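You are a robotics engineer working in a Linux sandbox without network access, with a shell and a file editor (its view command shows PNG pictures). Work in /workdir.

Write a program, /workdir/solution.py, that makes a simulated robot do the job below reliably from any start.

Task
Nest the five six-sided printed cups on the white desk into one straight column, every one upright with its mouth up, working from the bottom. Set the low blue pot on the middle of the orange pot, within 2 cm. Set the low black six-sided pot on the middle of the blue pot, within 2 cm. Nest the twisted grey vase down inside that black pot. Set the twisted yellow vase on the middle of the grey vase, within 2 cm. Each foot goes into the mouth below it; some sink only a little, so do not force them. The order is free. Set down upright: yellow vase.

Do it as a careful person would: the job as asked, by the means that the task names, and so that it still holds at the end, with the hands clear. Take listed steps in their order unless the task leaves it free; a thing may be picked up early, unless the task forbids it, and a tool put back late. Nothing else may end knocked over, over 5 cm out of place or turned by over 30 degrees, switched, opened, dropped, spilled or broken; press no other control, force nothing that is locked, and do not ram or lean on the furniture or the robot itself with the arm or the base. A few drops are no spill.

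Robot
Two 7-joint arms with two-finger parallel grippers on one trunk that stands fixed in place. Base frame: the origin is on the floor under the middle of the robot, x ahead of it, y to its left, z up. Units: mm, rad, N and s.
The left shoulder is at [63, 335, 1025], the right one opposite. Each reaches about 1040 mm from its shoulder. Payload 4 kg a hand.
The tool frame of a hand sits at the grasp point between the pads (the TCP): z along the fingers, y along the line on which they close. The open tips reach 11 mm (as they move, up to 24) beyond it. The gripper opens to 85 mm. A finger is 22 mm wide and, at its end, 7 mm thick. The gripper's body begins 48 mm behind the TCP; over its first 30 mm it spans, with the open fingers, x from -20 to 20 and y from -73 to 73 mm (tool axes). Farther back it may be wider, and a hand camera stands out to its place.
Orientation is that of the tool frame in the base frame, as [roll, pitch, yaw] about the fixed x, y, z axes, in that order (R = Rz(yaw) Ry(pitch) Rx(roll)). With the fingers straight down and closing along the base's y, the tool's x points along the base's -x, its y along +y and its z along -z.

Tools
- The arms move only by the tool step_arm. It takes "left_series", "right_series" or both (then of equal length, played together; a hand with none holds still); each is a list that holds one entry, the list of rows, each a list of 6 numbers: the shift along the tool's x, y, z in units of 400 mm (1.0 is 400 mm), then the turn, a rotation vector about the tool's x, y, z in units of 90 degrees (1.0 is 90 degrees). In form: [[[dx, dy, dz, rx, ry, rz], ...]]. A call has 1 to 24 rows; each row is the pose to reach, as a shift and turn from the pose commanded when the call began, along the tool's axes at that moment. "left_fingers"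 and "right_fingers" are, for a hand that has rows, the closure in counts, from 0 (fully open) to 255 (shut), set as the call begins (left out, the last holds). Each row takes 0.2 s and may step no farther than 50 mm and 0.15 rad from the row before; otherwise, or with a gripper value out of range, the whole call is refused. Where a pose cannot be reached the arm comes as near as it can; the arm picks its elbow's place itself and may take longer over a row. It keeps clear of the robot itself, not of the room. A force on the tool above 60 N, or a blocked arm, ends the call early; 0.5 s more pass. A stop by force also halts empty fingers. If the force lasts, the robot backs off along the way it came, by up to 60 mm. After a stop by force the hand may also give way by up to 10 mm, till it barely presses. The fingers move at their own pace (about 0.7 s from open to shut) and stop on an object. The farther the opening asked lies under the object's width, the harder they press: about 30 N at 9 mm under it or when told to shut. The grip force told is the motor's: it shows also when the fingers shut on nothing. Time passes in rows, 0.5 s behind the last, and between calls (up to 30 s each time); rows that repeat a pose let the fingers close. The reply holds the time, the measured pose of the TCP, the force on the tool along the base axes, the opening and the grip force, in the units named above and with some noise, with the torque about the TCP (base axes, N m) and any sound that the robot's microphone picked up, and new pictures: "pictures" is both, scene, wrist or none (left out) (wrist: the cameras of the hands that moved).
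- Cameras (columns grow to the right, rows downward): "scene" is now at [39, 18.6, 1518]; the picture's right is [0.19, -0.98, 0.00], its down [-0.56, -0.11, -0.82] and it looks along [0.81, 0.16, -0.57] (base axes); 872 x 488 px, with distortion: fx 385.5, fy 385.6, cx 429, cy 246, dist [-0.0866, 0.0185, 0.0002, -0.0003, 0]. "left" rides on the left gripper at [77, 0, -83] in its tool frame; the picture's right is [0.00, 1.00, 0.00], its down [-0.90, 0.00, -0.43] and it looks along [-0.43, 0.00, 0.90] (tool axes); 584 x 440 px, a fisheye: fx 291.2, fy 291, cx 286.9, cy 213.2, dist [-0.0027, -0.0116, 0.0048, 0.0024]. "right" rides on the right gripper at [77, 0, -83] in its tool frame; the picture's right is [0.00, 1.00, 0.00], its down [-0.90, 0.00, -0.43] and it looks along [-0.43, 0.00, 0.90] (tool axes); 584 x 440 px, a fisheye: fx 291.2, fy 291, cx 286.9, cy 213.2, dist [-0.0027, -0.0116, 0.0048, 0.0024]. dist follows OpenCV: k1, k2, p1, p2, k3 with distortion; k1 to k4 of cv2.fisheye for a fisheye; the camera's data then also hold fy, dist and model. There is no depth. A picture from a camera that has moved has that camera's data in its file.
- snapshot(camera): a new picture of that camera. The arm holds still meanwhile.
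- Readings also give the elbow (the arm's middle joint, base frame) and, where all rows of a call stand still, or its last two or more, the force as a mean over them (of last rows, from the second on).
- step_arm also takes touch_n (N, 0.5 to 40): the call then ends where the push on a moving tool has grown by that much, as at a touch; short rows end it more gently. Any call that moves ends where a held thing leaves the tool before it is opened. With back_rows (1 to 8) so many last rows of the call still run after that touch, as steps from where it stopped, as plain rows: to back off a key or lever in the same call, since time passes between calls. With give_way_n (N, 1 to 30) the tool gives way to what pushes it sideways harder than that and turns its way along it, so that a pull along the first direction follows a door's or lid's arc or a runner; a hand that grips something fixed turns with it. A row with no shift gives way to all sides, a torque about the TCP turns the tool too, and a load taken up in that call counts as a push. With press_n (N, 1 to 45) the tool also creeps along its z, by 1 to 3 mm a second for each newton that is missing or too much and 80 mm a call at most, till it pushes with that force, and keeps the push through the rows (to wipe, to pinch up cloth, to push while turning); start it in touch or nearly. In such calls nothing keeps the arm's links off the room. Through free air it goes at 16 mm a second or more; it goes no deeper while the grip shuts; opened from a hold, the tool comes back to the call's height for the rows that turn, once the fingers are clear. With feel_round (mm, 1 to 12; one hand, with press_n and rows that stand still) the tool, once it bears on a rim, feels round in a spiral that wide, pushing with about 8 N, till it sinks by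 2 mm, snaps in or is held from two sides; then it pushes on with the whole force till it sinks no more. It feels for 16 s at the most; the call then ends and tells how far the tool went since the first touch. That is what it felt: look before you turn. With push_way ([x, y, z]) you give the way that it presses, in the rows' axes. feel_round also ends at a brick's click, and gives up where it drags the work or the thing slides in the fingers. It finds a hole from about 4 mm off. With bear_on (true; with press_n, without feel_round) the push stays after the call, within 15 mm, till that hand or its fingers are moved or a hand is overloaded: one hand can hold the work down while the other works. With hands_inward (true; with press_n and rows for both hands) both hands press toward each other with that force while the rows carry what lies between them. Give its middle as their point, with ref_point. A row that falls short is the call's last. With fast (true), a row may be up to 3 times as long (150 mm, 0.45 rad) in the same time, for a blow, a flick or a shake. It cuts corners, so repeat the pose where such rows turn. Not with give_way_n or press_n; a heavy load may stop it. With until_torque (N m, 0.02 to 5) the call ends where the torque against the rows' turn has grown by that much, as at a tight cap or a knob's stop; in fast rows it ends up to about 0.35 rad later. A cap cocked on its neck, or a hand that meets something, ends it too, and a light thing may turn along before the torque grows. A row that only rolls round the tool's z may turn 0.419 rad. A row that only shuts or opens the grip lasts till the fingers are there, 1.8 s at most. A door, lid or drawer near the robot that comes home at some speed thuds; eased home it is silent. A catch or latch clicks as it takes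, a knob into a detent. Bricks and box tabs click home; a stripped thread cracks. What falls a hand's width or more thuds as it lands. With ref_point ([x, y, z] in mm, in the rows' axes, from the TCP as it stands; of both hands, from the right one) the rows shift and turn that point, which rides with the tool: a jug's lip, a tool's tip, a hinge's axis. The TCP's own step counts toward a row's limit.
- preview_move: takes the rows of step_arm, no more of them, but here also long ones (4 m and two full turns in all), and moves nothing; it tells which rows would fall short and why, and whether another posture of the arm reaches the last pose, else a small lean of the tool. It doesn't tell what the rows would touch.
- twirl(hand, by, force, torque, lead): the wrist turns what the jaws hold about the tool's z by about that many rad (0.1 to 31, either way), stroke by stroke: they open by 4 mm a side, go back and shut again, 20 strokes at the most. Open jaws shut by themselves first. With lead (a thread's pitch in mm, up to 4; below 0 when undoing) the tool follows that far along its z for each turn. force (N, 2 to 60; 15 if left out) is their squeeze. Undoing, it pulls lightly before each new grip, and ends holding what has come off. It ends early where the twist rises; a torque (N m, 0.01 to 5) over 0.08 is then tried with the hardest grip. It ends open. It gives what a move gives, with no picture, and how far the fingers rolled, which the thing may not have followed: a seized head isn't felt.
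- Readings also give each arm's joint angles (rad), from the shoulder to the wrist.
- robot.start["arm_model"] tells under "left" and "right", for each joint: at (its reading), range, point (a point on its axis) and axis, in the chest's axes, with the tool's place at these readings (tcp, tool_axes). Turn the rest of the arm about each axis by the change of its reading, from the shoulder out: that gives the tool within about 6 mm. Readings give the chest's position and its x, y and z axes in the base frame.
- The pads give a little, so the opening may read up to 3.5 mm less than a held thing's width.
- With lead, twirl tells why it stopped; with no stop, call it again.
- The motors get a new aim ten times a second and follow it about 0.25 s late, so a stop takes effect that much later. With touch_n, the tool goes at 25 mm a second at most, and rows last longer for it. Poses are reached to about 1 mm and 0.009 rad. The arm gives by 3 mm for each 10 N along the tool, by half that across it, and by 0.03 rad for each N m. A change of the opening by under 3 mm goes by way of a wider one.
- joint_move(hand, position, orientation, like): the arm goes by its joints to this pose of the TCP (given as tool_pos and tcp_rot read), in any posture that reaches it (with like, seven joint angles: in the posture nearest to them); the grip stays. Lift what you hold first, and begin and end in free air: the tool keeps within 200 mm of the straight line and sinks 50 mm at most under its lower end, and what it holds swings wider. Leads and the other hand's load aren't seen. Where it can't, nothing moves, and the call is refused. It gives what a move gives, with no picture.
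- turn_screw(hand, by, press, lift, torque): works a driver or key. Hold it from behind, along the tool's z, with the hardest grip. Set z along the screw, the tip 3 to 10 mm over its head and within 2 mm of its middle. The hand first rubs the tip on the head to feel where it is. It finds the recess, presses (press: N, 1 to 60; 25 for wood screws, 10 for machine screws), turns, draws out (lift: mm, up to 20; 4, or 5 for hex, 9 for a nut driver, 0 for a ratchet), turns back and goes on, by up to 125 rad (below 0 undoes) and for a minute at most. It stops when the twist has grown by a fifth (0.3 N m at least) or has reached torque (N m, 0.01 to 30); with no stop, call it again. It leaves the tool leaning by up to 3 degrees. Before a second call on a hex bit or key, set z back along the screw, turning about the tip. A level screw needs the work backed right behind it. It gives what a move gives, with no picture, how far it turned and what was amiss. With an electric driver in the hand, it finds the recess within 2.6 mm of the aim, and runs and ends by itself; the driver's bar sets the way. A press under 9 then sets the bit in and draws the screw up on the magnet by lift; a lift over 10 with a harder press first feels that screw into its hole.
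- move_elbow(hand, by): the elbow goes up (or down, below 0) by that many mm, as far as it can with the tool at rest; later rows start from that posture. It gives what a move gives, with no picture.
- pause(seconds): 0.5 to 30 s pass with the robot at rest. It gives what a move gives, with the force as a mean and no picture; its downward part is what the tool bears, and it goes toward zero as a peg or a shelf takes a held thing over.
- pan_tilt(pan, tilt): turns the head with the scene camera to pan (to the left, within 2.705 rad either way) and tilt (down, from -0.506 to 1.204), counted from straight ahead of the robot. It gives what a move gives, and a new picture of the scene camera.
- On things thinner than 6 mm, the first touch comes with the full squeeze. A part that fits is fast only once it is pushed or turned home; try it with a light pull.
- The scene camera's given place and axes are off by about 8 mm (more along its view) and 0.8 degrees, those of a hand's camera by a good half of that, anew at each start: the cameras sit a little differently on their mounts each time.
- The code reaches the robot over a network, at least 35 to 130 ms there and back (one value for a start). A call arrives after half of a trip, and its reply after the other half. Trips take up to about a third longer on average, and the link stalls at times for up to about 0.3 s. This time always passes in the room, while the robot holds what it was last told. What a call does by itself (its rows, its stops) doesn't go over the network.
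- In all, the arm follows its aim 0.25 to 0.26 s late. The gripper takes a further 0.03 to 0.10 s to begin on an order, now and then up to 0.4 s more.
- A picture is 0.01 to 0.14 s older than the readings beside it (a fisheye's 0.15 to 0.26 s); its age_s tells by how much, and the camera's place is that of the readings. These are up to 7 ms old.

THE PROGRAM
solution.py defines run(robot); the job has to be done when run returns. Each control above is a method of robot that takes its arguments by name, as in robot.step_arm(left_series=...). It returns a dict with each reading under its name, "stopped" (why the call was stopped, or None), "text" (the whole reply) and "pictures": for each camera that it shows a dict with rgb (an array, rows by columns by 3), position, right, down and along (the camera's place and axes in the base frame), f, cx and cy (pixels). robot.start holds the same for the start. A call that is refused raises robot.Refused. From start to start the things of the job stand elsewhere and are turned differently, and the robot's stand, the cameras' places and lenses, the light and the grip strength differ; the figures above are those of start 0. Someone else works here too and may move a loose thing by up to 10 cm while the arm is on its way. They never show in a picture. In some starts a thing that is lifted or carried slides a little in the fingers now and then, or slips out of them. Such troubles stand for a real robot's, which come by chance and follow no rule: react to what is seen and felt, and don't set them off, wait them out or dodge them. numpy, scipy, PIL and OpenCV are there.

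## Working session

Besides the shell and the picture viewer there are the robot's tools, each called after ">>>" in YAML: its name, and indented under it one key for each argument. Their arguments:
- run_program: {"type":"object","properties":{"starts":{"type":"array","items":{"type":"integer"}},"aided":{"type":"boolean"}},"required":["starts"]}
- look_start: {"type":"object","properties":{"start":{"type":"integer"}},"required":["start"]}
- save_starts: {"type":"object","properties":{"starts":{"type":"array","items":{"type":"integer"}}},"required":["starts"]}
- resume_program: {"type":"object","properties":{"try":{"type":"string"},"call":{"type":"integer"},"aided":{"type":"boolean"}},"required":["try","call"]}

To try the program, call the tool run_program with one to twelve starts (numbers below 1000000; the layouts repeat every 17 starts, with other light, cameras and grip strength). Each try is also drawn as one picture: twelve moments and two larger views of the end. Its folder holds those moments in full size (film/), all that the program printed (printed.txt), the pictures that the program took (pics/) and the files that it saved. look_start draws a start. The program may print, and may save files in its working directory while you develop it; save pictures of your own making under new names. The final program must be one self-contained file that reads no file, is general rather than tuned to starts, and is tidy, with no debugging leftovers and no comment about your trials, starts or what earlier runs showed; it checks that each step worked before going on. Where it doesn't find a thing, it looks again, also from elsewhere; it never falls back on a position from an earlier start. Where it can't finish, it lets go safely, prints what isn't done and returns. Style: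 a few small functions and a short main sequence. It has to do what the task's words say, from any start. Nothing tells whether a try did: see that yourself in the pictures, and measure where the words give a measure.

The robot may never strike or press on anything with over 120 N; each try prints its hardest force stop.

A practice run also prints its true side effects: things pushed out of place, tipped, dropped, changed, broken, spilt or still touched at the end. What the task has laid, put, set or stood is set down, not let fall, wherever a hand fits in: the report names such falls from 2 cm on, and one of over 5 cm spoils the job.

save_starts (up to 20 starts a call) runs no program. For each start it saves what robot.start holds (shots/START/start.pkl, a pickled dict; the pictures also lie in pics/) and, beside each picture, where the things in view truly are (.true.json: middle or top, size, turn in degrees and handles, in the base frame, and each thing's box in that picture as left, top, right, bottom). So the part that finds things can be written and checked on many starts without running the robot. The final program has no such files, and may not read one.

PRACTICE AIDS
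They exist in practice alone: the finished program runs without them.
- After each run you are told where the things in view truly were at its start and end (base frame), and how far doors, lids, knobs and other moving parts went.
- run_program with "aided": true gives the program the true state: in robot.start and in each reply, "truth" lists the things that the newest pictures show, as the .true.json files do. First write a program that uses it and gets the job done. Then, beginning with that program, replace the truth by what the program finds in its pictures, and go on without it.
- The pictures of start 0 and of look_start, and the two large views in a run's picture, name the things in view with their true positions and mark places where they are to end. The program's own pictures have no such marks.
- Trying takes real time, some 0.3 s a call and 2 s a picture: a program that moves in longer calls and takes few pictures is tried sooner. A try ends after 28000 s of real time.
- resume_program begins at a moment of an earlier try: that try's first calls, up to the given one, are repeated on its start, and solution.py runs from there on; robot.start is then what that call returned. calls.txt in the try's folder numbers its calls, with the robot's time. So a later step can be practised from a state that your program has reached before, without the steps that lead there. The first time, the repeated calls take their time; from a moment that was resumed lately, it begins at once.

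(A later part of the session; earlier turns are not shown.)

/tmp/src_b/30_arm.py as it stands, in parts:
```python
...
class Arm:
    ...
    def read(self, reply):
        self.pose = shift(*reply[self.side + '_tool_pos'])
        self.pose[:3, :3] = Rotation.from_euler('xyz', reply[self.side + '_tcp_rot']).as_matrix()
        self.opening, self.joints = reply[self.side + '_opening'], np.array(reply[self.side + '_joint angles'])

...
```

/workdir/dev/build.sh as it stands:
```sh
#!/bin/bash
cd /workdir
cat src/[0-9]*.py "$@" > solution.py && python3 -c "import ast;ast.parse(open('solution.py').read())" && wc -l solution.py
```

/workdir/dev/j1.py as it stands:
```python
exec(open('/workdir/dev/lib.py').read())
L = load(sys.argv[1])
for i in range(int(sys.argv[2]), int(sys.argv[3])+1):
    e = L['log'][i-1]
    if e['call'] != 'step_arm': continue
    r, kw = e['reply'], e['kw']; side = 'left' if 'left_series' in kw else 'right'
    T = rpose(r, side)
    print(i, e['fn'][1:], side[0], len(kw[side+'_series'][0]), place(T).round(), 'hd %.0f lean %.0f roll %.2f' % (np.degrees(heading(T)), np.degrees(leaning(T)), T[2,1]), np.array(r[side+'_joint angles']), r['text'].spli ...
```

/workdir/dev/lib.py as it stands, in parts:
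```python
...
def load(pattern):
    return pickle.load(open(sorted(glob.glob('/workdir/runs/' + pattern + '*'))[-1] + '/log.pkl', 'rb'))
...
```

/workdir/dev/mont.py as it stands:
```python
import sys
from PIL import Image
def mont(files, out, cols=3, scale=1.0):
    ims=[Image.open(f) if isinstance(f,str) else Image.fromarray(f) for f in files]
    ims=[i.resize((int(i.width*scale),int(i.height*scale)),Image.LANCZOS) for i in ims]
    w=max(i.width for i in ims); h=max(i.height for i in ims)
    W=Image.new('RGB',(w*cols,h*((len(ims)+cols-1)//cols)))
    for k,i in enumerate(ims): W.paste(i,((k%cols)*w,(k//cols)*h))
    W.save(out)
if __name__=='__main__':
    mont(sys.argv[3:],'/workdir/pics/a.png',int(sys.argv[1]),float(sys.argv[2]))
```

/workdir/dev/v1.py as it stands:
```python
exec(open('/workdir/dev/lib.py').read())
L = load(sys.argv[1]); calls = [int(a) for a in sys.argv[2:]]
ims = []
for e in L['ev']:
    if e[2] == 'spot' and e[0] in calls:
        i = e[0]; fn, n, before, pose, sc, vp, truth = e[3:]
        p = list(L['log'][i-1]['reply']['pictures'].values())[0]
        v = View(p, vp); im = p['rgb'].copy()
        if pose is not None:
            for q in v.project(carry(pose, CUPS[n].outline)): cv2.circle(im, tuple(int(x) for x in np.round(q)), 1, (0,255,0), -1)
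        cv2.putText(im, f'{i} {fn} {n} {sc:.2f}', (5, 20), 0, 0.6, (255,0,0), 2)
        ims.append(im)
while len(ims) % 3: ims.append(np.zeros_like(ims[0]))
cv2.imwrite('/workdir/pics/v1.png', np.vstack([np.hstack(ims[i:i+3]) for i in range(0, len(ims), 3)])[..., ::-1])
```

```bash
cd /workdir && cat > dev/j2.py <<'EOF'
exec(open('/workdir/dev/lib.py').read())
for pat in sys.argv[1:]:
  for f in sorted(glob.glob('/workdir/runs/' + pat + '*/log.pkl')):
    L = pickle.load(open(f, 'rb')); out = []
    first = next(i for i, e in enumerate(L['log']) if e['call'] == 'pan_tilt')
    for k in ('left', 'right'):
        J = np.array([e['reply'][k + '_joint angles'] for e in L['log'][first:] if k + '_joint angles' in e['reply']])
        out.append(f"{k[0]} max|j| {np.abs(J).max(0).round(1)} n>2.8: {(np.abs(J).max(1) > 2.8).sum()}")
    print(f[14:27], *out, 'jm', sum(e['call'] == 'joint_move' for e in L['log']))
EOF
python3 dev/j2.py 031 018 032; python3 - <<'EOF'
exec(open('/workdir/dev/lib.py').read())
L = load('032_start262')
for i in (167, 168): print(L['log'][i-1]['reply']['text'][:600], np.array(L['log'][i-1]['kw']['left_series'][0])[-1] * 400)
EOF
grep -rn "move_elbow\|preview_move" dev/*.py | head -5; python3 dev/v1.py 032_start263 137 139 142
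```

```text
031_start1033 l max|j| [1.1 0.9 1.1 2.  1.2 1.2 1.9] n>2.8: 0 r max|j| [0.8 0.7 0.9 2.  1.1 1.1 1.9] n>2.8: 0 jm 1
031_start1040 l max|j| [1.2 0.8 1.4 2.  1.2 1.4 2. ] n>2.8: 0 r max|j| [1.2 0.7 1.3 2.  1.2 1.2 1.9] n>2.8: 0 jm 3
031_start1048 l max|j| [0.8 1.  0.7 2.  1.1 1.1 1.8] n>2.8: 0 r max|j| [0.9 0.8 0.6 2.  1.1 1.1 1.9] n>2.8: 0 jm 1
031_start1063 l max|j| [1.6 1.2 2.1 2.  2.8 1.1 3. ] n>2.8: 1 r max|j| [1.1 1.  0.9 2.  1.1 1.5 1.8] n>2.8: 0 jm 2
031_start1108 l max|j| [1.  0.9 1.  2.  1.1 1.4 1.9] n>2.8: 0 r max|j| [1.8 0.9 1.3 2.  1.1 1.1 1.8] n>2.8: 0 jm 2
031_start1119 l max|j| [1.9 1.2 2.2 2.  2.7 1.2 3. ] n>2.8: 1 r max|j| [1.3 1.1 0.6 2.  1.1 1.1 1.8] n>2.8: 0 jm 6
031_start311/ l max|j| [1.6 1.2 2.1 2.  2.1 1.2 3. ] n>2.8: 1 r max|j| [0.9 0.9 0.7 2.  1.1 1.1 1.9] n>2.8: 0 jm 1
031_start315/ l max|j| [1.6 1.2 2.2 2.  2.8 1.  3. ] n>2.8: 1 r max|j| [1.9 1.  1.4 2.  1.1 1.5 1.8] n>2.8: 0 jm 3
031_start316/ l max|j| [1.6 1.2 2.1 2.  2.1 1.1 3. ] n>2.8: 1 r max|j| [1.9 0.9 1.6 2.  1.1 1.1 1.9] n>2.8: 0 jm 2
018_start221/ l max|j| [1.  1.  0.7 2.  1.7 1.1 2.2] n>2.8: 0 r max|j| [1.  1.  0.7 2.  1.1 1.1 1.8] n>2.8: 0 jm 0
018_start223/ l max|j| [1.2 1.  1.3 2.  1.2 1.3 1.9] n>2.8: 0 r max|j| [0.9 1.  0.8 2.  1.8 1.1 1.9] n>2.8: 0 jm 1
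018_start226/ l max|j| [0.9 0.7 0.5 2.  1.1 1.1 1.8] n>2.8: 0 r max|j| [1.1 1.  1.3 2.  1.3 1.2 1.9] n>2.8: 0 jm 1
018_start227/ l max|j| [1.6 1.2 2.2 2.  2.8 1.  3. ] n>2.8: 3 r max|j| [1.1 1.1 1.  2.  2.7 1.5 2.3] n>2.8: 0 jm 3
018_start231/ l max|j| [0.8 1.1 0.8 2.  2.2 1.1 2.1] n>2.8: 0 r max|j| [1.3 1.  0.6 2.  1.  1.  1.8] n>2.8: 0 jm 0
018_start232/ l max|j| [1.1 0.9 0.4 2.  1.  1.  1.8] n>2.8: 0 r max|j| [1.  1.  0.6 2.  1.1 1.1 1.8] n>2.8: 0 jm 0
032_start261/ l max|j| [1.8 1.8 2.1 2.4 3.1 1.6 3.1] n>2.8: 6 r max|j| [1.9 1.6 2.2 2.1 3.  1.5 3. ] n>2.8: 4 jm 8
032_start262/ l max|j| [1.9 1.3 2.1 2.2 3.1 1.8 3.1] n>2.8: 7 r max|j| [1.8 1.6 1.3 2.1 2.4 1.8 3.1] n>2.8: 5 jm 6
032_start263/ l max|j| [0.9 1.2 0.7 2.  1.1 1.1 1.8] n>2.8: 0 r max|j| [1.2 1.4 1.6 2.1 3.1 1.5 3.1] n>2.8: 15 jm 1
032_start264/ l max|j| [1.6 1.2 2.1 2.  2.9 1.7 3. ] n>2.8: 4 r max|j| [0.9 1.3 0.9 2.  3.  1.5 2.6] n>2.8: 5 jm 3
032_start265/ l max|j| [1.5 1.6 2.3 2.  2.1 1.8 3.1] n>2.8: 4 r max|j| [1.8 2.2 2.1 2.3 3.1 1.7 3.1] n>2.8: 11 jm 6
032_start266/ l max|j| [1.8 1.  1.2 2.  1.3 1.1 1.9] n>2.8: 0 r max|j| [1.9 1.5 2.5 2.2 1.8 2.1 3.1] n>2.8: 7 jm 3
032_start267/ l max|j| [1.8 1.6 2.1 2.  3.  1.7 3. ] n>2.8: 6 r max|j| [1.8 1.7 1.8 2.  3.1 1.7 2.1] n>2.8: 5 jm 4
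032_start268/ l max|j| [1.6 1.5 2.1 2.1 3.1 1.8 3.1] n>2.8: 7 r max|j| [1.6 1.1 2.1 2.1 2.3 1.6 3.1] n>2.8: 1 jm 4
t: 338.2
left_tool_pos: [675.5, 395.8, 822.2]
left_tcp_rot: [3.136, 0.19, 1.038]
left_force: [-0.5, -0.8, -0.1]
left_mean force: [-0.15, 0.3, 0.43]
left_wrist_torque: [-0.02, -0.03, 0.0]
left_opening: 61.3
left_grip_force: 31.3
left_joint angles: [0.028, 1.07, 0.569, 0.925, -0.632, 1.421, -0.574]
left_elbow: [431.1, 324.5, 1223.8]
right_tool_pos: [501.9, -450.1, 1102.5]
right_tcp_rot: [3.138, -0.899, 0.45]
right_force: [0.3, -0.3, -0.9]
right_mean force: [0.09, 0.02, 0.08]
right_wrist_torque: [-0.03, -0.01, -0.01]
right_opening: 85.0
right_grip_force: 0.0
right_joint angles: [-0.061, 0.103, 0. [-0.  0.  0. -0.  0. -0.]
t: 340.1
left_tool_pos: [676.9, 396.7, 875.0]
left_tcp_rot: [3.128, 0.181, 1.042]
left_force: [-2.7, 0.7, 18.1]
left_wrist_torque: [0.08, 0.01, 0.06]
left_opening: 0.2
left_grip_force: 22.1
left_joint angles: [0.021, 1.012, 0.576, 0.867, -0.607, 1.511, -0.613]
left_elbow: [418.6, 327.9, 1244.3]
right_tool_pos: [501.5, -450.3, 1102.6]
right_tcp_rot: [3.138, -0.901, 0.45]
right_force: [-0.2, -0.4, 0.4]
right_wrist_torque: [-0.02, -0.03, -0.01]
right_opening: 85.0
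right_grip_force: 0.1
right_joint angles: [-0.061, 0.103, 0.81, 1.99, -1.105, 1.114, 1.855]
right_elbow: [106.8, -340.0, 1442.6]
left  [ -7.55   0.22 -39.28  -0.    -0.     0.  ]
```

View /workdir/pics/v1.png

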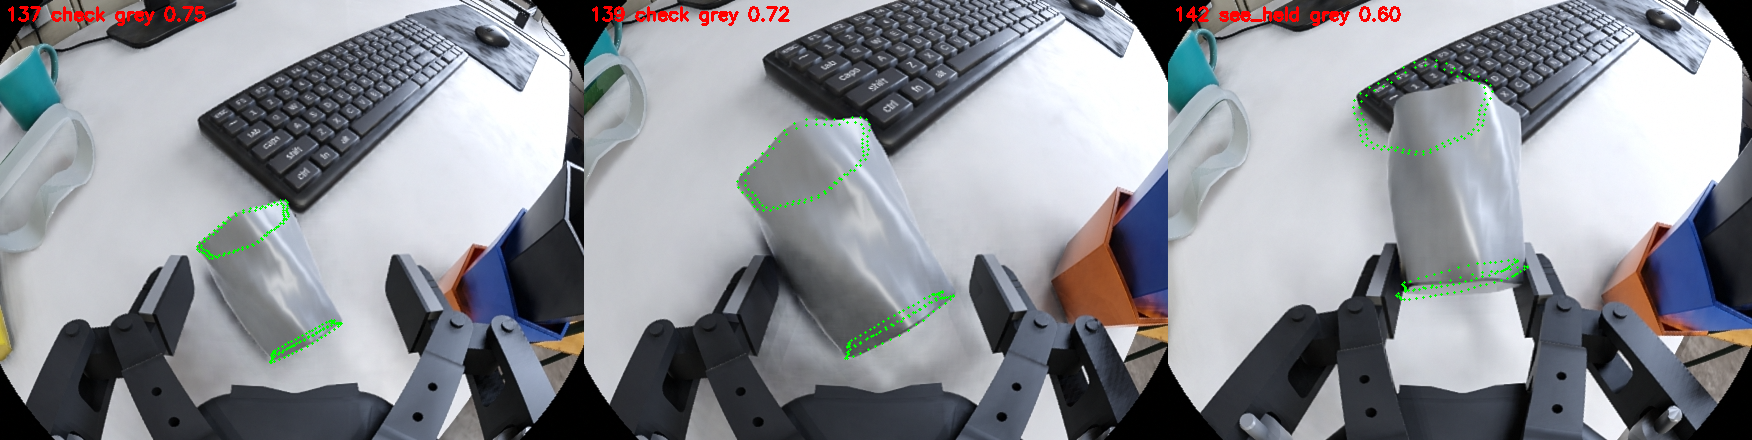

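```bash
cd /workdir && cat > solution.py <<'EOF'
def run(robot):
    print(robot.start['left_joint angles'], robot.start['left_elbow'], robot.start['left_tool_pos'])
    for by in (60, 100, 300, 300):
        try:
            r = robot.move_elbow(hand='left', by=by)
            print(by, r['t'], r['left_joint angles'], r['left_elbow'], r['left_tool_pos'], r['left_tcp_rot'], r['stopped'], r['text'][-200:] if by == 300 else '')
        except robot.Refused as e: print('refused', e)
    r = robot.preview_move(left_series=[[[0, 0, 0, 0, 0, 0.5], [0, 0, 0, 0, 0, 1.5], [0, 0, 1, 0, 0, 1.5]]])
    print({k: v for k, v in r.items() if k != 'pictures'})
EOF
sed -n 98,102p runs/032_start265/calls.txt
```

```text
98 213.3 s step_arm
99 213.6 s snapshot
100 216.9 s step_arm
101 222.3 s step_arm
102 224.9 s step_arm
```

>>> resume_program:
  try: "032_start265"
  call: 100

```text
start 265: the program ran to its end; ended at 221 s after 5 calls; force stops 0; side effects: g printed vase tipped; g printed pot is still touched; picture: runs/033_start265/film.png
truly, at the start (base frame, mm): printed pot middle [697.0, 41.0, 817.0], turned 151.0 degrees; printed pot middle [712.0, -138.0, 817.0], turned 38.0 degrees; printed pot middle [754.0, -337.0, 817.0], turned 10.0 degrees; printed vase middle [807.0, 185.0, 829.0], turned 81.0 degrees; printed vase middle [879.0, -68.0, 843.0], turned 121.0 degrees
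truly, at the end (base frame, mm): printed pot middle [712.0, -139.0, 862.0], turned 142.0 degrees; printed pot middle [712.0, -139.0, 817.0], turned 37.0 degrees; printed pot middle [805.0, -12.0, 924.0], turned -30.0 degrees; printed vase middle [807.0, 185.0, 829.0], turned 81.0 degrees; printed vase middle [730.0, -459.0, 817.0], turned 2.0 degrees; safety goggles middle [1070.0, 20.0, 827.0], turned -70.0 degrees; notebook middle [1000.0, 320.0, 796.0], turned -78.0 degrees; keyboard middle [930.0, -380.0, 803.0], turned -87.0 degrees; mug middle [1230.0, -20.0, 837.0], turned -50.0 degrees
[-0.23, 1.492, -1.705, 1.169, -1.531, -0.764, 3.072] [466.5, 440.0, 1062.4] [805.2, -11.3, 942.2]
60 217.9 [-0.237, 1.454, -1.632, 1.171, -1.597, -0.71, 3.074] [462.8, 440.9, 1082.2] [804.8, -11.3, 942.2] [-3.138, -0.964, -0.9] None 
100 218.8 [-0.237, 1.454, -1.634, 1.171, -1.597, -0.712, 3.074] [462.8, 440.9, 1082.2] [804.9, -11.3, 942.3] [-3.138, -0.964, -0.9] None 
300 219.6 [-0.237, 1.454, -1.634, 1.171, -1.597, -0.712, 3.074] [462.8, 440.9, 1082.2] [804.9, -11.4, 942.2] [-3.138, -0.964, -0.9] None .143, 1.979, -1.058, 1.037, 1.815]
right_elbow: [86.6, -358.5, 1443.7]
chest position: [-0.0, -0.0, 1024.7]
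chest axes: [[1.0, 0.0, 0.0], [0.0, 1.0, 0.0], [0.0, 0.0, 1.0]]
head pan, tilt: [0.0, 0.752]
300 220.5 [-0.237, 1.454, -1.634, 1.171, -1.597, -0.712, 3.074] [462.8, 440.9, 1082.2] [804.9, -11.3, 942.3] [-3.138, -0.964, -0.9] None .143, 1.979, -1.058, 1.037, 1.815]
right_elbow: [86.6, -358.5, 1443.7]
chest position: [-0.0, -0.0, 1024.7]
chest axes: [[1.0, 0.0, 0.0], [0.0, 1.0, 0.0], [0.0, 0.0, 1.0]]
head pan, tilt: [0.0, 0.752]
{'stopped': None, 'text': 'left hand would fall short: row 1, 2, 3 (row 1: joint 7 at its end (1 is at the shoulder); short by 2.0 mm and 0.785 rad; no clear posture reaches the last pose from here)', 'left hand would fall short': 'row 1, 2, 3 (row 1: joint 7 at its end (1 is at the shoulder); short by 2.0 mm and 0.785 rad; no clear posture reaches the last pose from here)'}
```

```bash
cd /workdir && python3 dev/j1.py 031_start316 96 120 | cut -c1-140; python3 dev/j1.py 031_start311 80 109 | cut -c1-140; python3 dev/j1.py 032_start265 86 100 | cut -c1-140
```

```text
97 ['play', 'move'] l 21 [ 823.  -44. 1003.] hd -22 lean 55 roll 0.00 [ 0.78  0.88  0.62  1.18 -1.05  0.33  0.65] 
99 ['play', 'move'] l 7 [879. -70. 946.] hd -21 lean 56 roll -0.01 [ 0.74  1.11  0.69  0.92 -1.08  0.35  0.53] 
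101 ['play', '<genexpr>'] l 13 [878. -67. 885.] hd -21 lean 56 roll 0.00 [ 0.68  1.15  0.52  0.96 -1.13  0.21  0.68] 
103 ['play', 'fingers'] l 3 [878. -67. 886.] hd -21 lean 56 roll 0.00 [ 0.68  1.15  0.52  0.96 -1.13  0.21  0.68] 
104 ['play', 'move'] l 4 [879. -67. 925.] hd -21 lean 56 roll -0.00 [ 0.71  1.11  0.62  0.94 -1.08  0.3   0.57] 
106 ['play', 'move'] l 13 [ 763.   22. 1074.] hd -55 lean 55 roll -0.00 [ 0.21  0.69  0.07  1.2  -1.06  0.78  1.4 ] 
108 ['play', 'move'] l 11 [ 702. -134. 1071.] hd -37 lean 67 roll 0.00 [ 0.09  0.83 -0.95  1.51 -0.96 -0.47  1.46] 
110 ['play', '<genexpr>'] l 22 [ 714. -142. 1050.] hd -35 lean 55 roll 0.00 [ 0.2   0.85 -0.89  1.29 -1.67 -0.54  2.11] 
111 ['play', '<genexpr>'] l 23 [ 714. -141. 1041.] hd -35 lean 55 roll 0.01 [ 0.2   0.85 -0.88  1.3  -1.66 -0.53  2.09] 
113 ['play', 'fingers'] l 3 [ 714. -142. 1041.] hd -35 lean 55 roll 0.01 [ 0.2   0.86 -0.88  1.3  -1.66 -0.53  2.1 ] 
114 ['play', 'move'] l 5 [ 712. -140. 1091.] hd -35 lean 55 roll 0.01 [ 0.18  0.83 -0.97  1.22 -1.8  -0.62  2.27] 
116 ['play', 'move'] l 21 [ 501.  450. 1101.] hd -26 lean 52 roll -0.00 [-1.59  1.19 -2.14  1.95 -2.05 -1.01  3.01] 
81 ['play', 'move'] r 7 [834.  -4. 944.] hd 29 lean 45 roll -0.00 [ 0.57  0.94  0.48  1.07 -0.97  0.54  0.77] 
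83 ['play', 'move'] r 21 [ 500. -450. 1097.] hd 26 lean 52 roll -0.00 [-0.36  0.1   0.49  2.   -1.1   1.08  1.86] 
87 ['play', 'move'] l 17 [ 793.   95. 1010.] hd -26 lean 35 roll -0.00 [ 0.5   0.78  0.53  1.04 -0.68  0.86  0.56] 
89 ['play', 'move'] l 7 [830.  92. 943.] hd -26 lean 35 roll 0.00 [ 0.45  0.92  0.5   0.98 -0.75  0.78  0.61] 
91 ['play', '<genexpr>'] l 13 [828.  92. 885.] hd -26 lean 35 roll 0.00 [ 0.44  0.97  0.44  1.06 -0.79  0.65  0.67] 
93 ['play', 'fingers'] l 3 [828.  92. 886.] hd -26 lean 35 roll 0.00 [ 0.44  0.97  0.44  1.06 -0.79  0.65  0.67] 
94 ['play', 'move'] l 4 [828.  92. 926.] hd -26 lean 35 roll 0.00 [ 0.45  0.93  0.47  1.01 -0.74  0.74  0.61] 
96 ['play', 'move'] l 13 [ 686.   98. 1072.] hd -61 lean 35 roll 0.00 [ 0.27  0.59  0.24  1.14 -0.7   1.14  1.19] 
98 ['play', 'move'] l 9 [ 636.   10. 1071.] hd -26 lean 47 roll -0.00 [ 0.96  0.4   0.6   1.67 -0.56  0.36  0.41] 
100 ['play', '<genexpr>'] l 22 [ 649.    5. 1051.] hd -26 lean 35 roll 0.00 [ 0.93  0.53  0.68  1.41 -0.53  0.73  0.32] 
101 ['play', '<genexpr>'] l 23 [ 648.    5. 1041.] hd -26 lean 35 roll 0.00 [ 0.93  0.54  0.67  1.43 -0.53  0.7   0.33] 
103 ['play', 'fingers'] l 3 [ 649.    5. 1042.] hd -26 lean 35 roll 0.00 [ 0.93  0.54  0.67  1.43 -0.53  0.7   0.33] 
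104 ['play', 'move'] l 5 [ 649.    2. 1091.] hd -26 lean 35 roll 0.00 [ 0.94  0.51  0.7   1.31 -0.47  0.84  0.26] 
106 ['play', 'move'] l 17 [ 503.  451. 1102.] hd -26 lean 52 roll -0.01 [ 0.13  0.13  1.04  1.99 -1.13  1.16  1.88] 
86 ['play', 'move'] r 21 [ 497. -448. 1103.] hd 26 lean 52 roll -0.00 [-0.41  0.08  0.42  1.99  2.07 -1.07 -1.32] 
91 ['play', 'move'] l 21 [853. -13. 949.] hd -22 lean 54 roll -0.01 [ 0.14  1.03 -0.67  1.12 -1.64 -0.42  2.07] 
93 ['play', 'move'] l 7 [906. -40. 895.] hd -23 lean 55 roll -0.00 [ 0.2   1.24 -0.7   0.84 -1.69 -0.41  2.24] 
95 ['play', '<genexpr>'] l 13 [905. -40. 835.] hd -23 lean 55 roll -0.00 [ 0.22  1.3  -0.59  0.85 -1.55 -0.32  2.03] 
97 ['play', 'fingers'] l 3 [905. -40. 836.] hd -22 lean 55 roll -0.00 [ 0.22  1.3  -0.59  0.85 -1.55 -0.32  2.03] 
98 ['play', 'move'] l 4 [904. -39. 874.] hd -22 lean 55 roll -0.00 [ 0.2   1.25 -0.66  0.86 -1.64 -0.37  2.15] 
100 ['play', 'move'] l 11 [805. -11. 942.] hd -51 lean 55 roll -0.00 [-0.23  1.49 -1.71  1.17 -1.53 -0.76  3.07] 
```

```bash
cd /workdir && dev/build.sh && wc -l solution.py && ls src dev && cat solution.py | sed -n 1,330p
```

```text
895 solution.py
895 solution.py
dev:
a1.py
a2.py
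a3.py
a4.py
acc.py
ahead.py
allstarts.pkl
b1.py
base.py
build.sh
bundle.pkl
bundle.py
calls.py
cam.py
e1.py
edge.py
ev.py
false.pkl
final_a.py
fing.py
fits.pkl
g1.py
g2.py
h1.py
h2.py
h3.py
hunts
hunts.py
j1.py
j2.py
layouts.pkl
lib.py
m2.py
mk.py
mock.py
mont.py
mounts.pkl
proxy.py
r222.py
replay.py
s1.py
slips.py
smoke.py
st.py
st2.py
starts.pkl
sub.py
surveys.pkl
t1.py
t10.py
t11.py
t2.py
t3.py
t4.py
t5.py
t6.py
t7.py
t8.py
t9.py
toolcams.pkl
top.py
tr.py
v1.py
v2.py
x1.py
x2.py
x3.py
x4.py
x5.py

src:
10_head.py
20_vision.py
30_arm.py
40_plan.py
50_job.py
"""Nest five printed cups into one column: orange, blue, black, grey, yellow."""
from contextlib import suppress

import cv2
import numpy as np
from scipy.ndimage import maximum_filter1d
from scipy.spatial.transform import Rotation

UP = np.array([0.0, 0.0, 1.0])
DESK = 790.0
RNG = np.random.default_rng(0)


# ---------------------------------------------------------------- poses (4 x 4, mm)

def shift(x, y, z):
    return moved(np.eye(4), [x, y, z, 0, 0, 0])


def turn(axis, angle):
    return moved(np.eye(4), np.r_[0, 0, 0, angle * np.eye(3)['xyz'.index(axis)]])


def moved(pose, steps):
    """The pose shifted and turned about its own origin, along the base axes."""
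    steps = np.asarray(steps, float)
    out = np.zeros(steps.shape[:-1] + (4, 4)) + pose
    out[..., :3, :3] = Rotation.from_rotvec(steps[..., 3:]).as_matrix() @ pose[:3, :3]
    out[..., :3, 3] += steps[..., :3]
    return out


def offset(pose, by):
    return moved(pose, np.r_[by, 0, 0, 0])


def carry(poses, points):
    return points @ np.swapaxes(poses[..., :3, :3], -1, -2) + poses[..., None, :3, 3]


def place(pose):
    return pose[..., :3, 3]


def tilt(pose):
    return np.degrees(np.arccos(np.clip(pose[2, 2], -1, 1)))


# ---------------------------------------------------------------- seeing

SURE = 0.43                                        # the least score at which a cup counts as seen
RESTING = np.array([4, 4, 0, 0, 0, 0.35])          # doubt (mm, rad) about a cup that stands level
LYING = np.array([4, 4, 0, 0.2, 0.2, 0.2])         # ... about one that lies on the desk
LEANING = np.array([5, 5, 6, 0.2, 0.2, 0.2])       # ... about one that rests on something else
LOOSE = np.array([3, 3, 3, 0.08, 0.08, 0.12])      # ... about one that was seen just before


class View:
    """One picture, with the camera's pose and maps of its edges and colours."""

    def __init__(self, picture, pose=None):
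        self.lens = picture
        self.pose = camera_pose(picture) if pose is None else pose
        self.rgb = picture['rgb'].astype(np.float32)
        self.maps = {}

    def project(self, points):
        x, y, z = np.moveaxis((points - place(self.pose)) @ self.pose[:3, :3], -1, 0).astype(np.float32)
        k, r = [float(v) for v in self.lens['dist']], np.hypot(x, y) + 1e-6
        if self.lens['model'] == 'fisheye':
            t = np.arctan2(r, z)
            q = t * t
            bent = t * (1 + q * (k[0] + q * (k[1] + q * (k[2] + q * k[3]))))
        else:
            t = np.minimum(r / np.maximum(z, 1), 3)
            bent = t * (1 + t * t * (k[0] + t * t * k[1]))
        return np.stack([self.lens['cx'] + self.lens['f'] * bent * x / r,
                         self.lens['cy'] + self.lens['fy'] * bent * y / r], -1)

    def edges(self, pixels, blur):
        """Edge strength times (cos, sin) of twice the edge's direction, blurred by so many pixels."""
        if 'edges' not in self.maps:
            self.maps['edges'] = thin_edges(self.rgb)
        sigma = 1.4 ** round(np.log(max(2 * blur, 1.0)) / np.log(1.4))
        if sigma not in self.maps:
            self.maps[sigma] = cv2.GaussianBlur(self.maps['edges'], (0, 0), sigma) * np.float32(2.5 * sigma)
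        return sample(self.maps[sigma], 2 * pixels + 0.5)

    def colour(self, pixels, name):
        if name not in self.maps:
            self.maps.update(colour_maps(self.rgb))
        return sample(self.maps[name], pixels)


def camera_pose(picture):
    pose = np.eye(4)
    pose[:3] = np.stack([picture[k] for k in ('right', 'down', 'along', 'position')], 1)
    return pose


def sample(image, pixels):
    return cv2.remap(image, pixels.astype(np.float32), None, cv2.INTER_LINEAR)


def thin_edges(rgb):
    big = cv2.GaussianBlur(cv2.resize(rgb, None, fx=2, fy=2, interpolation=cv2.INTER_CUBIC), (0, 0), 1.0)
    gx, gy = cv2.Sobel(big, -1, 1, 0, scale=0.25), cv2.Sobel(big, -1, 0, 1, scale=0.25)
    mean = np.full((1, 3), 1 / 3, np.float32)
    size, angle = cv2.cartToPolar(cv2.transform(gx * gx - gy * gy, mean), cv2.transform(2 * gx * gy, mean))
    size = np.sqrt(size)
    across = np.dstack([np.cos(angle / 2), np.sin(angle / 2)])
    grid = np.dstack(np.meshgrid(*(np.arange(n, dtype=np.float32) for n in size.shape[::-1])))
    ridge = (size >= sample(size, grid + across)) & (size > sample(size, grid - across))
    weight = ridge * size ** 2 / (size ** 2 + 16)
    return np.dstack([weight * np.cos(angle), weight * np.sin(angle)])


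def colour_maps(rgb):
    """How well each pixel fits each cup's colour, judged against the white of the desk."""
    def within(value, low, high, soft):
        return np.clip(np.minimum(value - low, high - value) / soft + 0.5, 0, 1)

    rgb = cv2.GaussianBlur(rgb, (0, 0), 0.7)
    pixels = rgb[::4, ::4].reshape(-1, 3)
    level = pixels.min(1)
    white = np.median(pixels[level >= np.percentile(level, 80)], 0)
    hue, saturation, value = cv2.split(cv2.cvtColor(rgb / white, cv2.COLOR_RGB2HSV))
    vivid, plain = within(saturation, 0.35, 2, 0.2), within(saturation * value, -1, 0.13, 0.06)
    return {'orange': vivid * within(hue, 3, 31, 6) * within(value, 0.15, 9, 0.1),
            'yellow': vivid * within(hue, 34, 66, 6) * within(value, 0.12, 9, 0.1),
            'blue': vivid * within(hue, 205, 245, 10) * within(saturation * value, 0.06, 9, 0.04),
            'black': plain * within(value, -1, 0.42, 0.2),
            'grey': plain * within(value, 0.1, 0.8, 0.1),
            'desk': plain * within(value, 0.7, 9, 0.2),
            'rgb': rgb / white}


def edge_match(view, vertices, first, second, weight, blur):
    """For each set of vertices, how well the picture's edges follow the segments between them."""
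    pixels = view.project(vertices)
    a, b = pixels[:, first], pixels[:, second]
    scale = view.lens['f'] / np.linalg.norm(vertices[0].mean(0) - place(view.pose))
    seen = view.edges((a + b) / 2, blur * scale)
    dx, dy = np.moveaxis(b - a, -1, 0)
    along = (seen[..., 0] * (dy * dy - dx * dx) - seen[..., 1] * 2 * dx * dy) / (dx * dx + dy * dy + 1e-6)
    return (np.minimum(along, 1) * weight).sum(-1) / weight.sum(-1)


def refine(match, pose, spread, blur=1.5, rounds=14, count=160):
    """Cross-entropy search for the pose near this one that matches best, ever more sharply."""
    spread = np.maximum(spread, 1e-6)
    mean, cover = np.zeros(6), np.eye(6)
    for width in np.geomspace(blur, min(blur, 0.3), rounds):
        tries = mean + RNG.normal(size=(count, 6)) @ np.linalg.cholesky(cover).T
        scores = match(moved(pose, tries * spread), width) - 0.002 * (tries ** 2).sum(1)
        best = tries[np.argsort(-scores)[:count // 8]]
        cover = 0.3 * cover + 0.7 * (best - mean).T @ (best - mean) / len(best)
        mean = best.mean(0)
    return moved(pose, mean * spread)


class Cup:
    """A tapered cup. Its frame sits in the middle of its mouth, with z pointing out of it."""
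    ANGLES = np.arange(48) * np.pi / 24
    FIRST = np.r_[0:204, 205:217]
    SECOND = np.r_[np.roll(np.arange(192).reshape(4, 48), -1, 1).ravel(), 193:205, 206:218]

    def __init__(self, name, height, mouth, foot, sink, lobes=0, twist=0.0):
        self.name, self.height, self.mouth, self.foot = name, height, mouth, foot
        self.sink, self.lobes, self.slope = sink, lobes, (foot - mouth) / height
        self.outline = np.concatenate([self.ring(mouth, 0), self.ring(mouth - 2.9, 0),
                                       self.ring(foot - 2.6, 3.3 - height, twist), self.ring(foot, -height, twist)])
        self.standing, self.lying = self.tipped(0), self.tipped(np.arctan2(1, -self.slope))
        self.pose, self.first_pose, self.lost = None, None, False

    def tipped(self, angle):
        """The cup tipped by this angle, with its lowest point on the desk."""
        pose = turn('y', angle) @ shift(0, 0, self.height / 2)
        return offset(pose, UP * (DESK - carry(pose, self.outline)[:, 2].min()))

    def ring(self, radius, z, twist=0.0):
        a = self.ANGLES
        if self.lobes:
            radius = radius * (1 + 0.062 * np.cos(self.lobes * a - twist))
        else:
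            radius = radius * np.cos(np.pi / 6) / np.cos(a % (np.pi / 3) - np.pi / 6)
        return np.stack(np.broadcast_arrays(radius * np.cos(a), radius * np.sin(a), z), -1)

    def gap(self, points, slack=0):
        """Distance of these points from the cup, taken as so much wider."""
        x, y, z = np.moveaxis(carry(np.linalg.inv(self.pose), points), -1, 0)
        return np.hypot(np.maximum(np.hypot(x, y) - self.mouth - slack, 0),
                        np.maximum(np.maximum(z, -z - self.height), 0))

    def facing(self, view, poses):
        """The camera's place in the cup's frame, and how each strip of the wall faces it."""
        eye = np.einsum('kij,ki->kj', poses[:, :3, :3], place(view.pose) - place(poses))
        normals = np.c_[np.cos(self.ANGLES), np.sin(self.ANGLES), np.full(48, self.slope)]
        return eye, (eye @ normals.T - self.mouth) / np.linalg.norm(eye, axis=1, keepdims=True)

    def flanks(self, eye):
        """Points down the two sides of the silhouette, and how plainly these show."""
        half = np.arccos(np.clip((self.mouth - self.slope * eye[:, 2:]) / np.hypot(eye[:, :1], eye[:, 1:2]), -1, 1))
        angles = np.arctan2(eye[:, 1:2], eye[:, :1]) + half * [1, -1]
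        normals = np.stack([np.cos(angles), np.sin(angles)], -1)
        ends = [ring[(normals @ ring[:, :2].T).argmax(-1)] for ring in (self.outline[:48], self.outline[144:])]
        return np.linspace(*ends, 13, axis=2).reshape(-1, 26, 3), np.sin(half) ** 2

    def edge_match(self, view, poses, blur):
        """Match of the rim's two edges and of what shows of the floor, the foot and the sides."""
        eye, facing = self.facing(view, poses)
        flanks, plain = self.flanks(eye)
        above, below = eye[:, 2:] > 0, eye[:, 2:] < -self.height
        floor = self.outline[96:144]
        share = (-floor[0, 2] / np.maximum(eye[:, 2] - floor[0, 2], 1))[:, None, None]
        through = np.linalg.norm(floor[:, :2] + share * (eye[:, None, :2] - floor[:, :2]), axis=-1)
        rim, foot = (np.clip(3 * np.abs(eye[:, 2:] - z) / np.linalg.norm(eye, axis=1, keepdims=True), 0.1, 1)
                     for z in (0, -self.height))                 # a ring seen edge-on counts for little
        weight = np.concatenate([rim * (above | (facing > 0)), rim * above.repeat(48, 1),
                                 0.6 * (above & (through < 0.84 * self.mouth)),
                                 0.6 * foot * (below | (facing > 0.1)), plain.repeat(24, 1)], 1) + 1e-6
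        vertices = np.concatenate([carry(poses, self.outline), carry(poses, flanks)], 1)
        return edge_match(view, vertices, self.FIRST, self.SECOND, weight, blur)

    def colour_match(self, view, poses):
        """Share of the cup's colour inside its silhouette, lessened by the share just outside."""
        eye, facing = self.facing(view, poses)
        down = np.clip(0.5 + 2.5 * facing * np.sign(eye[:, 2:] + self.height / 2), 0, 1)[:, ::2, None]
        shares = []
        for grow in (-0.5 * self.foot, -6, 7):
            top = self.ring(self.mouth + grow, 0.6 * grow)
            bottom = self.ring(self.foot + grow, -self.height - 0.6 * grow)
            points = top[::2] + down * (bottom - top)[::2]
            shares.append(view.colour(view.project(carry(poses, points)), self.name).mean(1))
        return (shares[0] + shares[1]) / 2 - 0.5 * shares[2]


def in_batches(match, poses, *more):
    return np.concatenate([[]] + [match(poses[i:i + 2000], *more) for i in range(0, len(poses), 2000)])


def find(cup, poses, spread, *views):
    """The best fit of the cup that starts from one of these poses, and a score that needs both edges and colour."""
    def edges(tries, blur):
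        return np.mean([cup.edge_match(view, tries, blur) for view in views], 0)

    def colour(tries):
        return np.mean([cup.colour_match(view, tries) for view in views], 0)

    def both(tries, blur):
        return edges(tries, blur) + 0.4 * colour(tries)

    shares = in_batches(colour, poses)
    poses = poses[shares > max(0.2, min(0.45, 0.6 * shares.max(initial=0)))]
    rough, best = in_batches(both, poses, 3.0), (None, 0.0)
    for _ in range(4):
        if rough.max(initial=0) <= 0 or best[1] > 0.65:
            break
        start = poses[rough.argmax()]
        rough[(np.linalg.norm(place(poses) - place(start), axis=1) < 20) & (poses[:, :3, 2] @ start[:3, 2] > 0.8)] = 0
        pose = refine(both, start, spread, blur=2.5, rounds=7, count=300)
        pose = refine(edges, pose, np.minimum(spread, [1, 1, 1, 0.03, 0.03, 0.05]), blur=1.0)
        score = float(edges(pose[None], 1.2)[0] * np.clip(0.3 + 1.2 * colour(pose[None])[0], 0, 1))
        best = max(best, (pose, score), key=lambda fit: fit[1])
    return best


def changed(points, views, earlier):
    """Whether most of the cameras show something else at these points than they did earlier."""
    now, then = (np.array([view.colour(view.project(points), 'rgb') for view in group]) for group in (views, earlier))
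    return np.median(np.abs(now - then).max(-1), 0) > 0.12


def find_fallen(cup, spots, views):
    """The best fit of the cup at one of these spots, be it standing, lying, upside down or leaning on something."""
    middles = carry(spots, UP[None] * (DESK + 40))
    spots = spots[np.min([view.colour(view.project(middles), cup.name)[:, 0] for view in views], 0) > 0.3]
    headings = [turn('z', a) for a in Cup.ANGLES[::3]]
    kinds = (([cup.standing], RESTING), ([a @ cup.lying for a in headings], LYING), ([cup.tipped(np.pi)], RESTING),
             ([a @ cup.tipped(tip) for a in headings for tip in (0.4, 0.8, 1.2, 1.8)], LEANING))
    best = None, 0.0
    for ways, spread in kinds:
        pose, score = find(cup, np.concatenate([spots @ way for way in ways]), spread, *views)
        if score > best[1] + 0.03:
            best = pose, score
    return best


def agree(cup, pose, views):
    """The cup as the nearest view shows it about this pose, and how well the best two views agree on it."""
    fits = [find(cup, grid(pose, (20, 20), 4), RESTING, view) for view in views]
    seen = [(np.linalg.norm(place(view.pose) - place(pose)), i) for i, view in enumerate(views) if fits[i][1] > SURE]
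    return fits[min(seen)[1]][0] if seen else None, np.mean(sorted(score for _, score in fits)[-2:])


def find_standing(cup, views):
    """Where on the desk the views agree that the cup stands, or None."""
    poses = grid(shift(780, -50, 0) @ cup.standing, (280, 650), 7)
    middles = carry(poses, UP[None] * -cup.height / 2)
    poses = poses[sum(view.colour(view.project(middles), cup.name)[:, 0] > 0.15 for view in views) >= 2]
    best = None, SURE
    for view in views:
        pose, score = find(cup, poses, RESTING, view)
        if score > SURE:
            best = max(best, agree(cup, pose, views), key=lambda fit: fit[1])
        if best[1] > 0.53:
            break
    return best[0]


def front_edge(view):
    """How far ahead of the robot the white desk begins."""
    x, y = np.meshgrid(np.arange(400, 800, 5), np.arange(-400, 300, 10))
    shares = view.colour(view.project(np.dstack([x, y, np.full(x.shape, DESK)])), 'desk').mean(0)
    return x[0, np.argmax(shares > 0.6)]


def grid(pose, reach, step):
    """Copies of the pose on a level grid around it."""
    x, y = np.meshgrid(np.arange(-reach[0], reach[0] + 1, step), np.arange(-reach[1], reach[1] + 1, step))
    return moved(pose, np.c_[x.ravel(), y.ravel(), np.zeros((x.size, 4))])


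def fit_fingers(picture, mount):
    """The hand camera's true place on the tool, from the edges of the open fingers."""
    lines = np.array([[(-11, 42.6, -26), (-11, 42.6, 4)], [(-5, 42.6, 9.8), (5, 42.6, 9.8)],
                      [(7.7, 43, 10.7), (7.7, 49, 10.7)], [(11.2, 43.5, -26), (11.2, 43.5, 4)],
                      [(11.2, 48.7, -26), (11.2, 48.7, 4)], [(11.2, 52, -26), (11.2, 52, -8)],
                      [(11.2, 44, -28.1), (11.2, 48.5, -28.1)]])
    points = np.concatenate([np.linspace(a, b, 9) for a, b in np.concatenate([lines, lines * [1, -1, 1]])])
```

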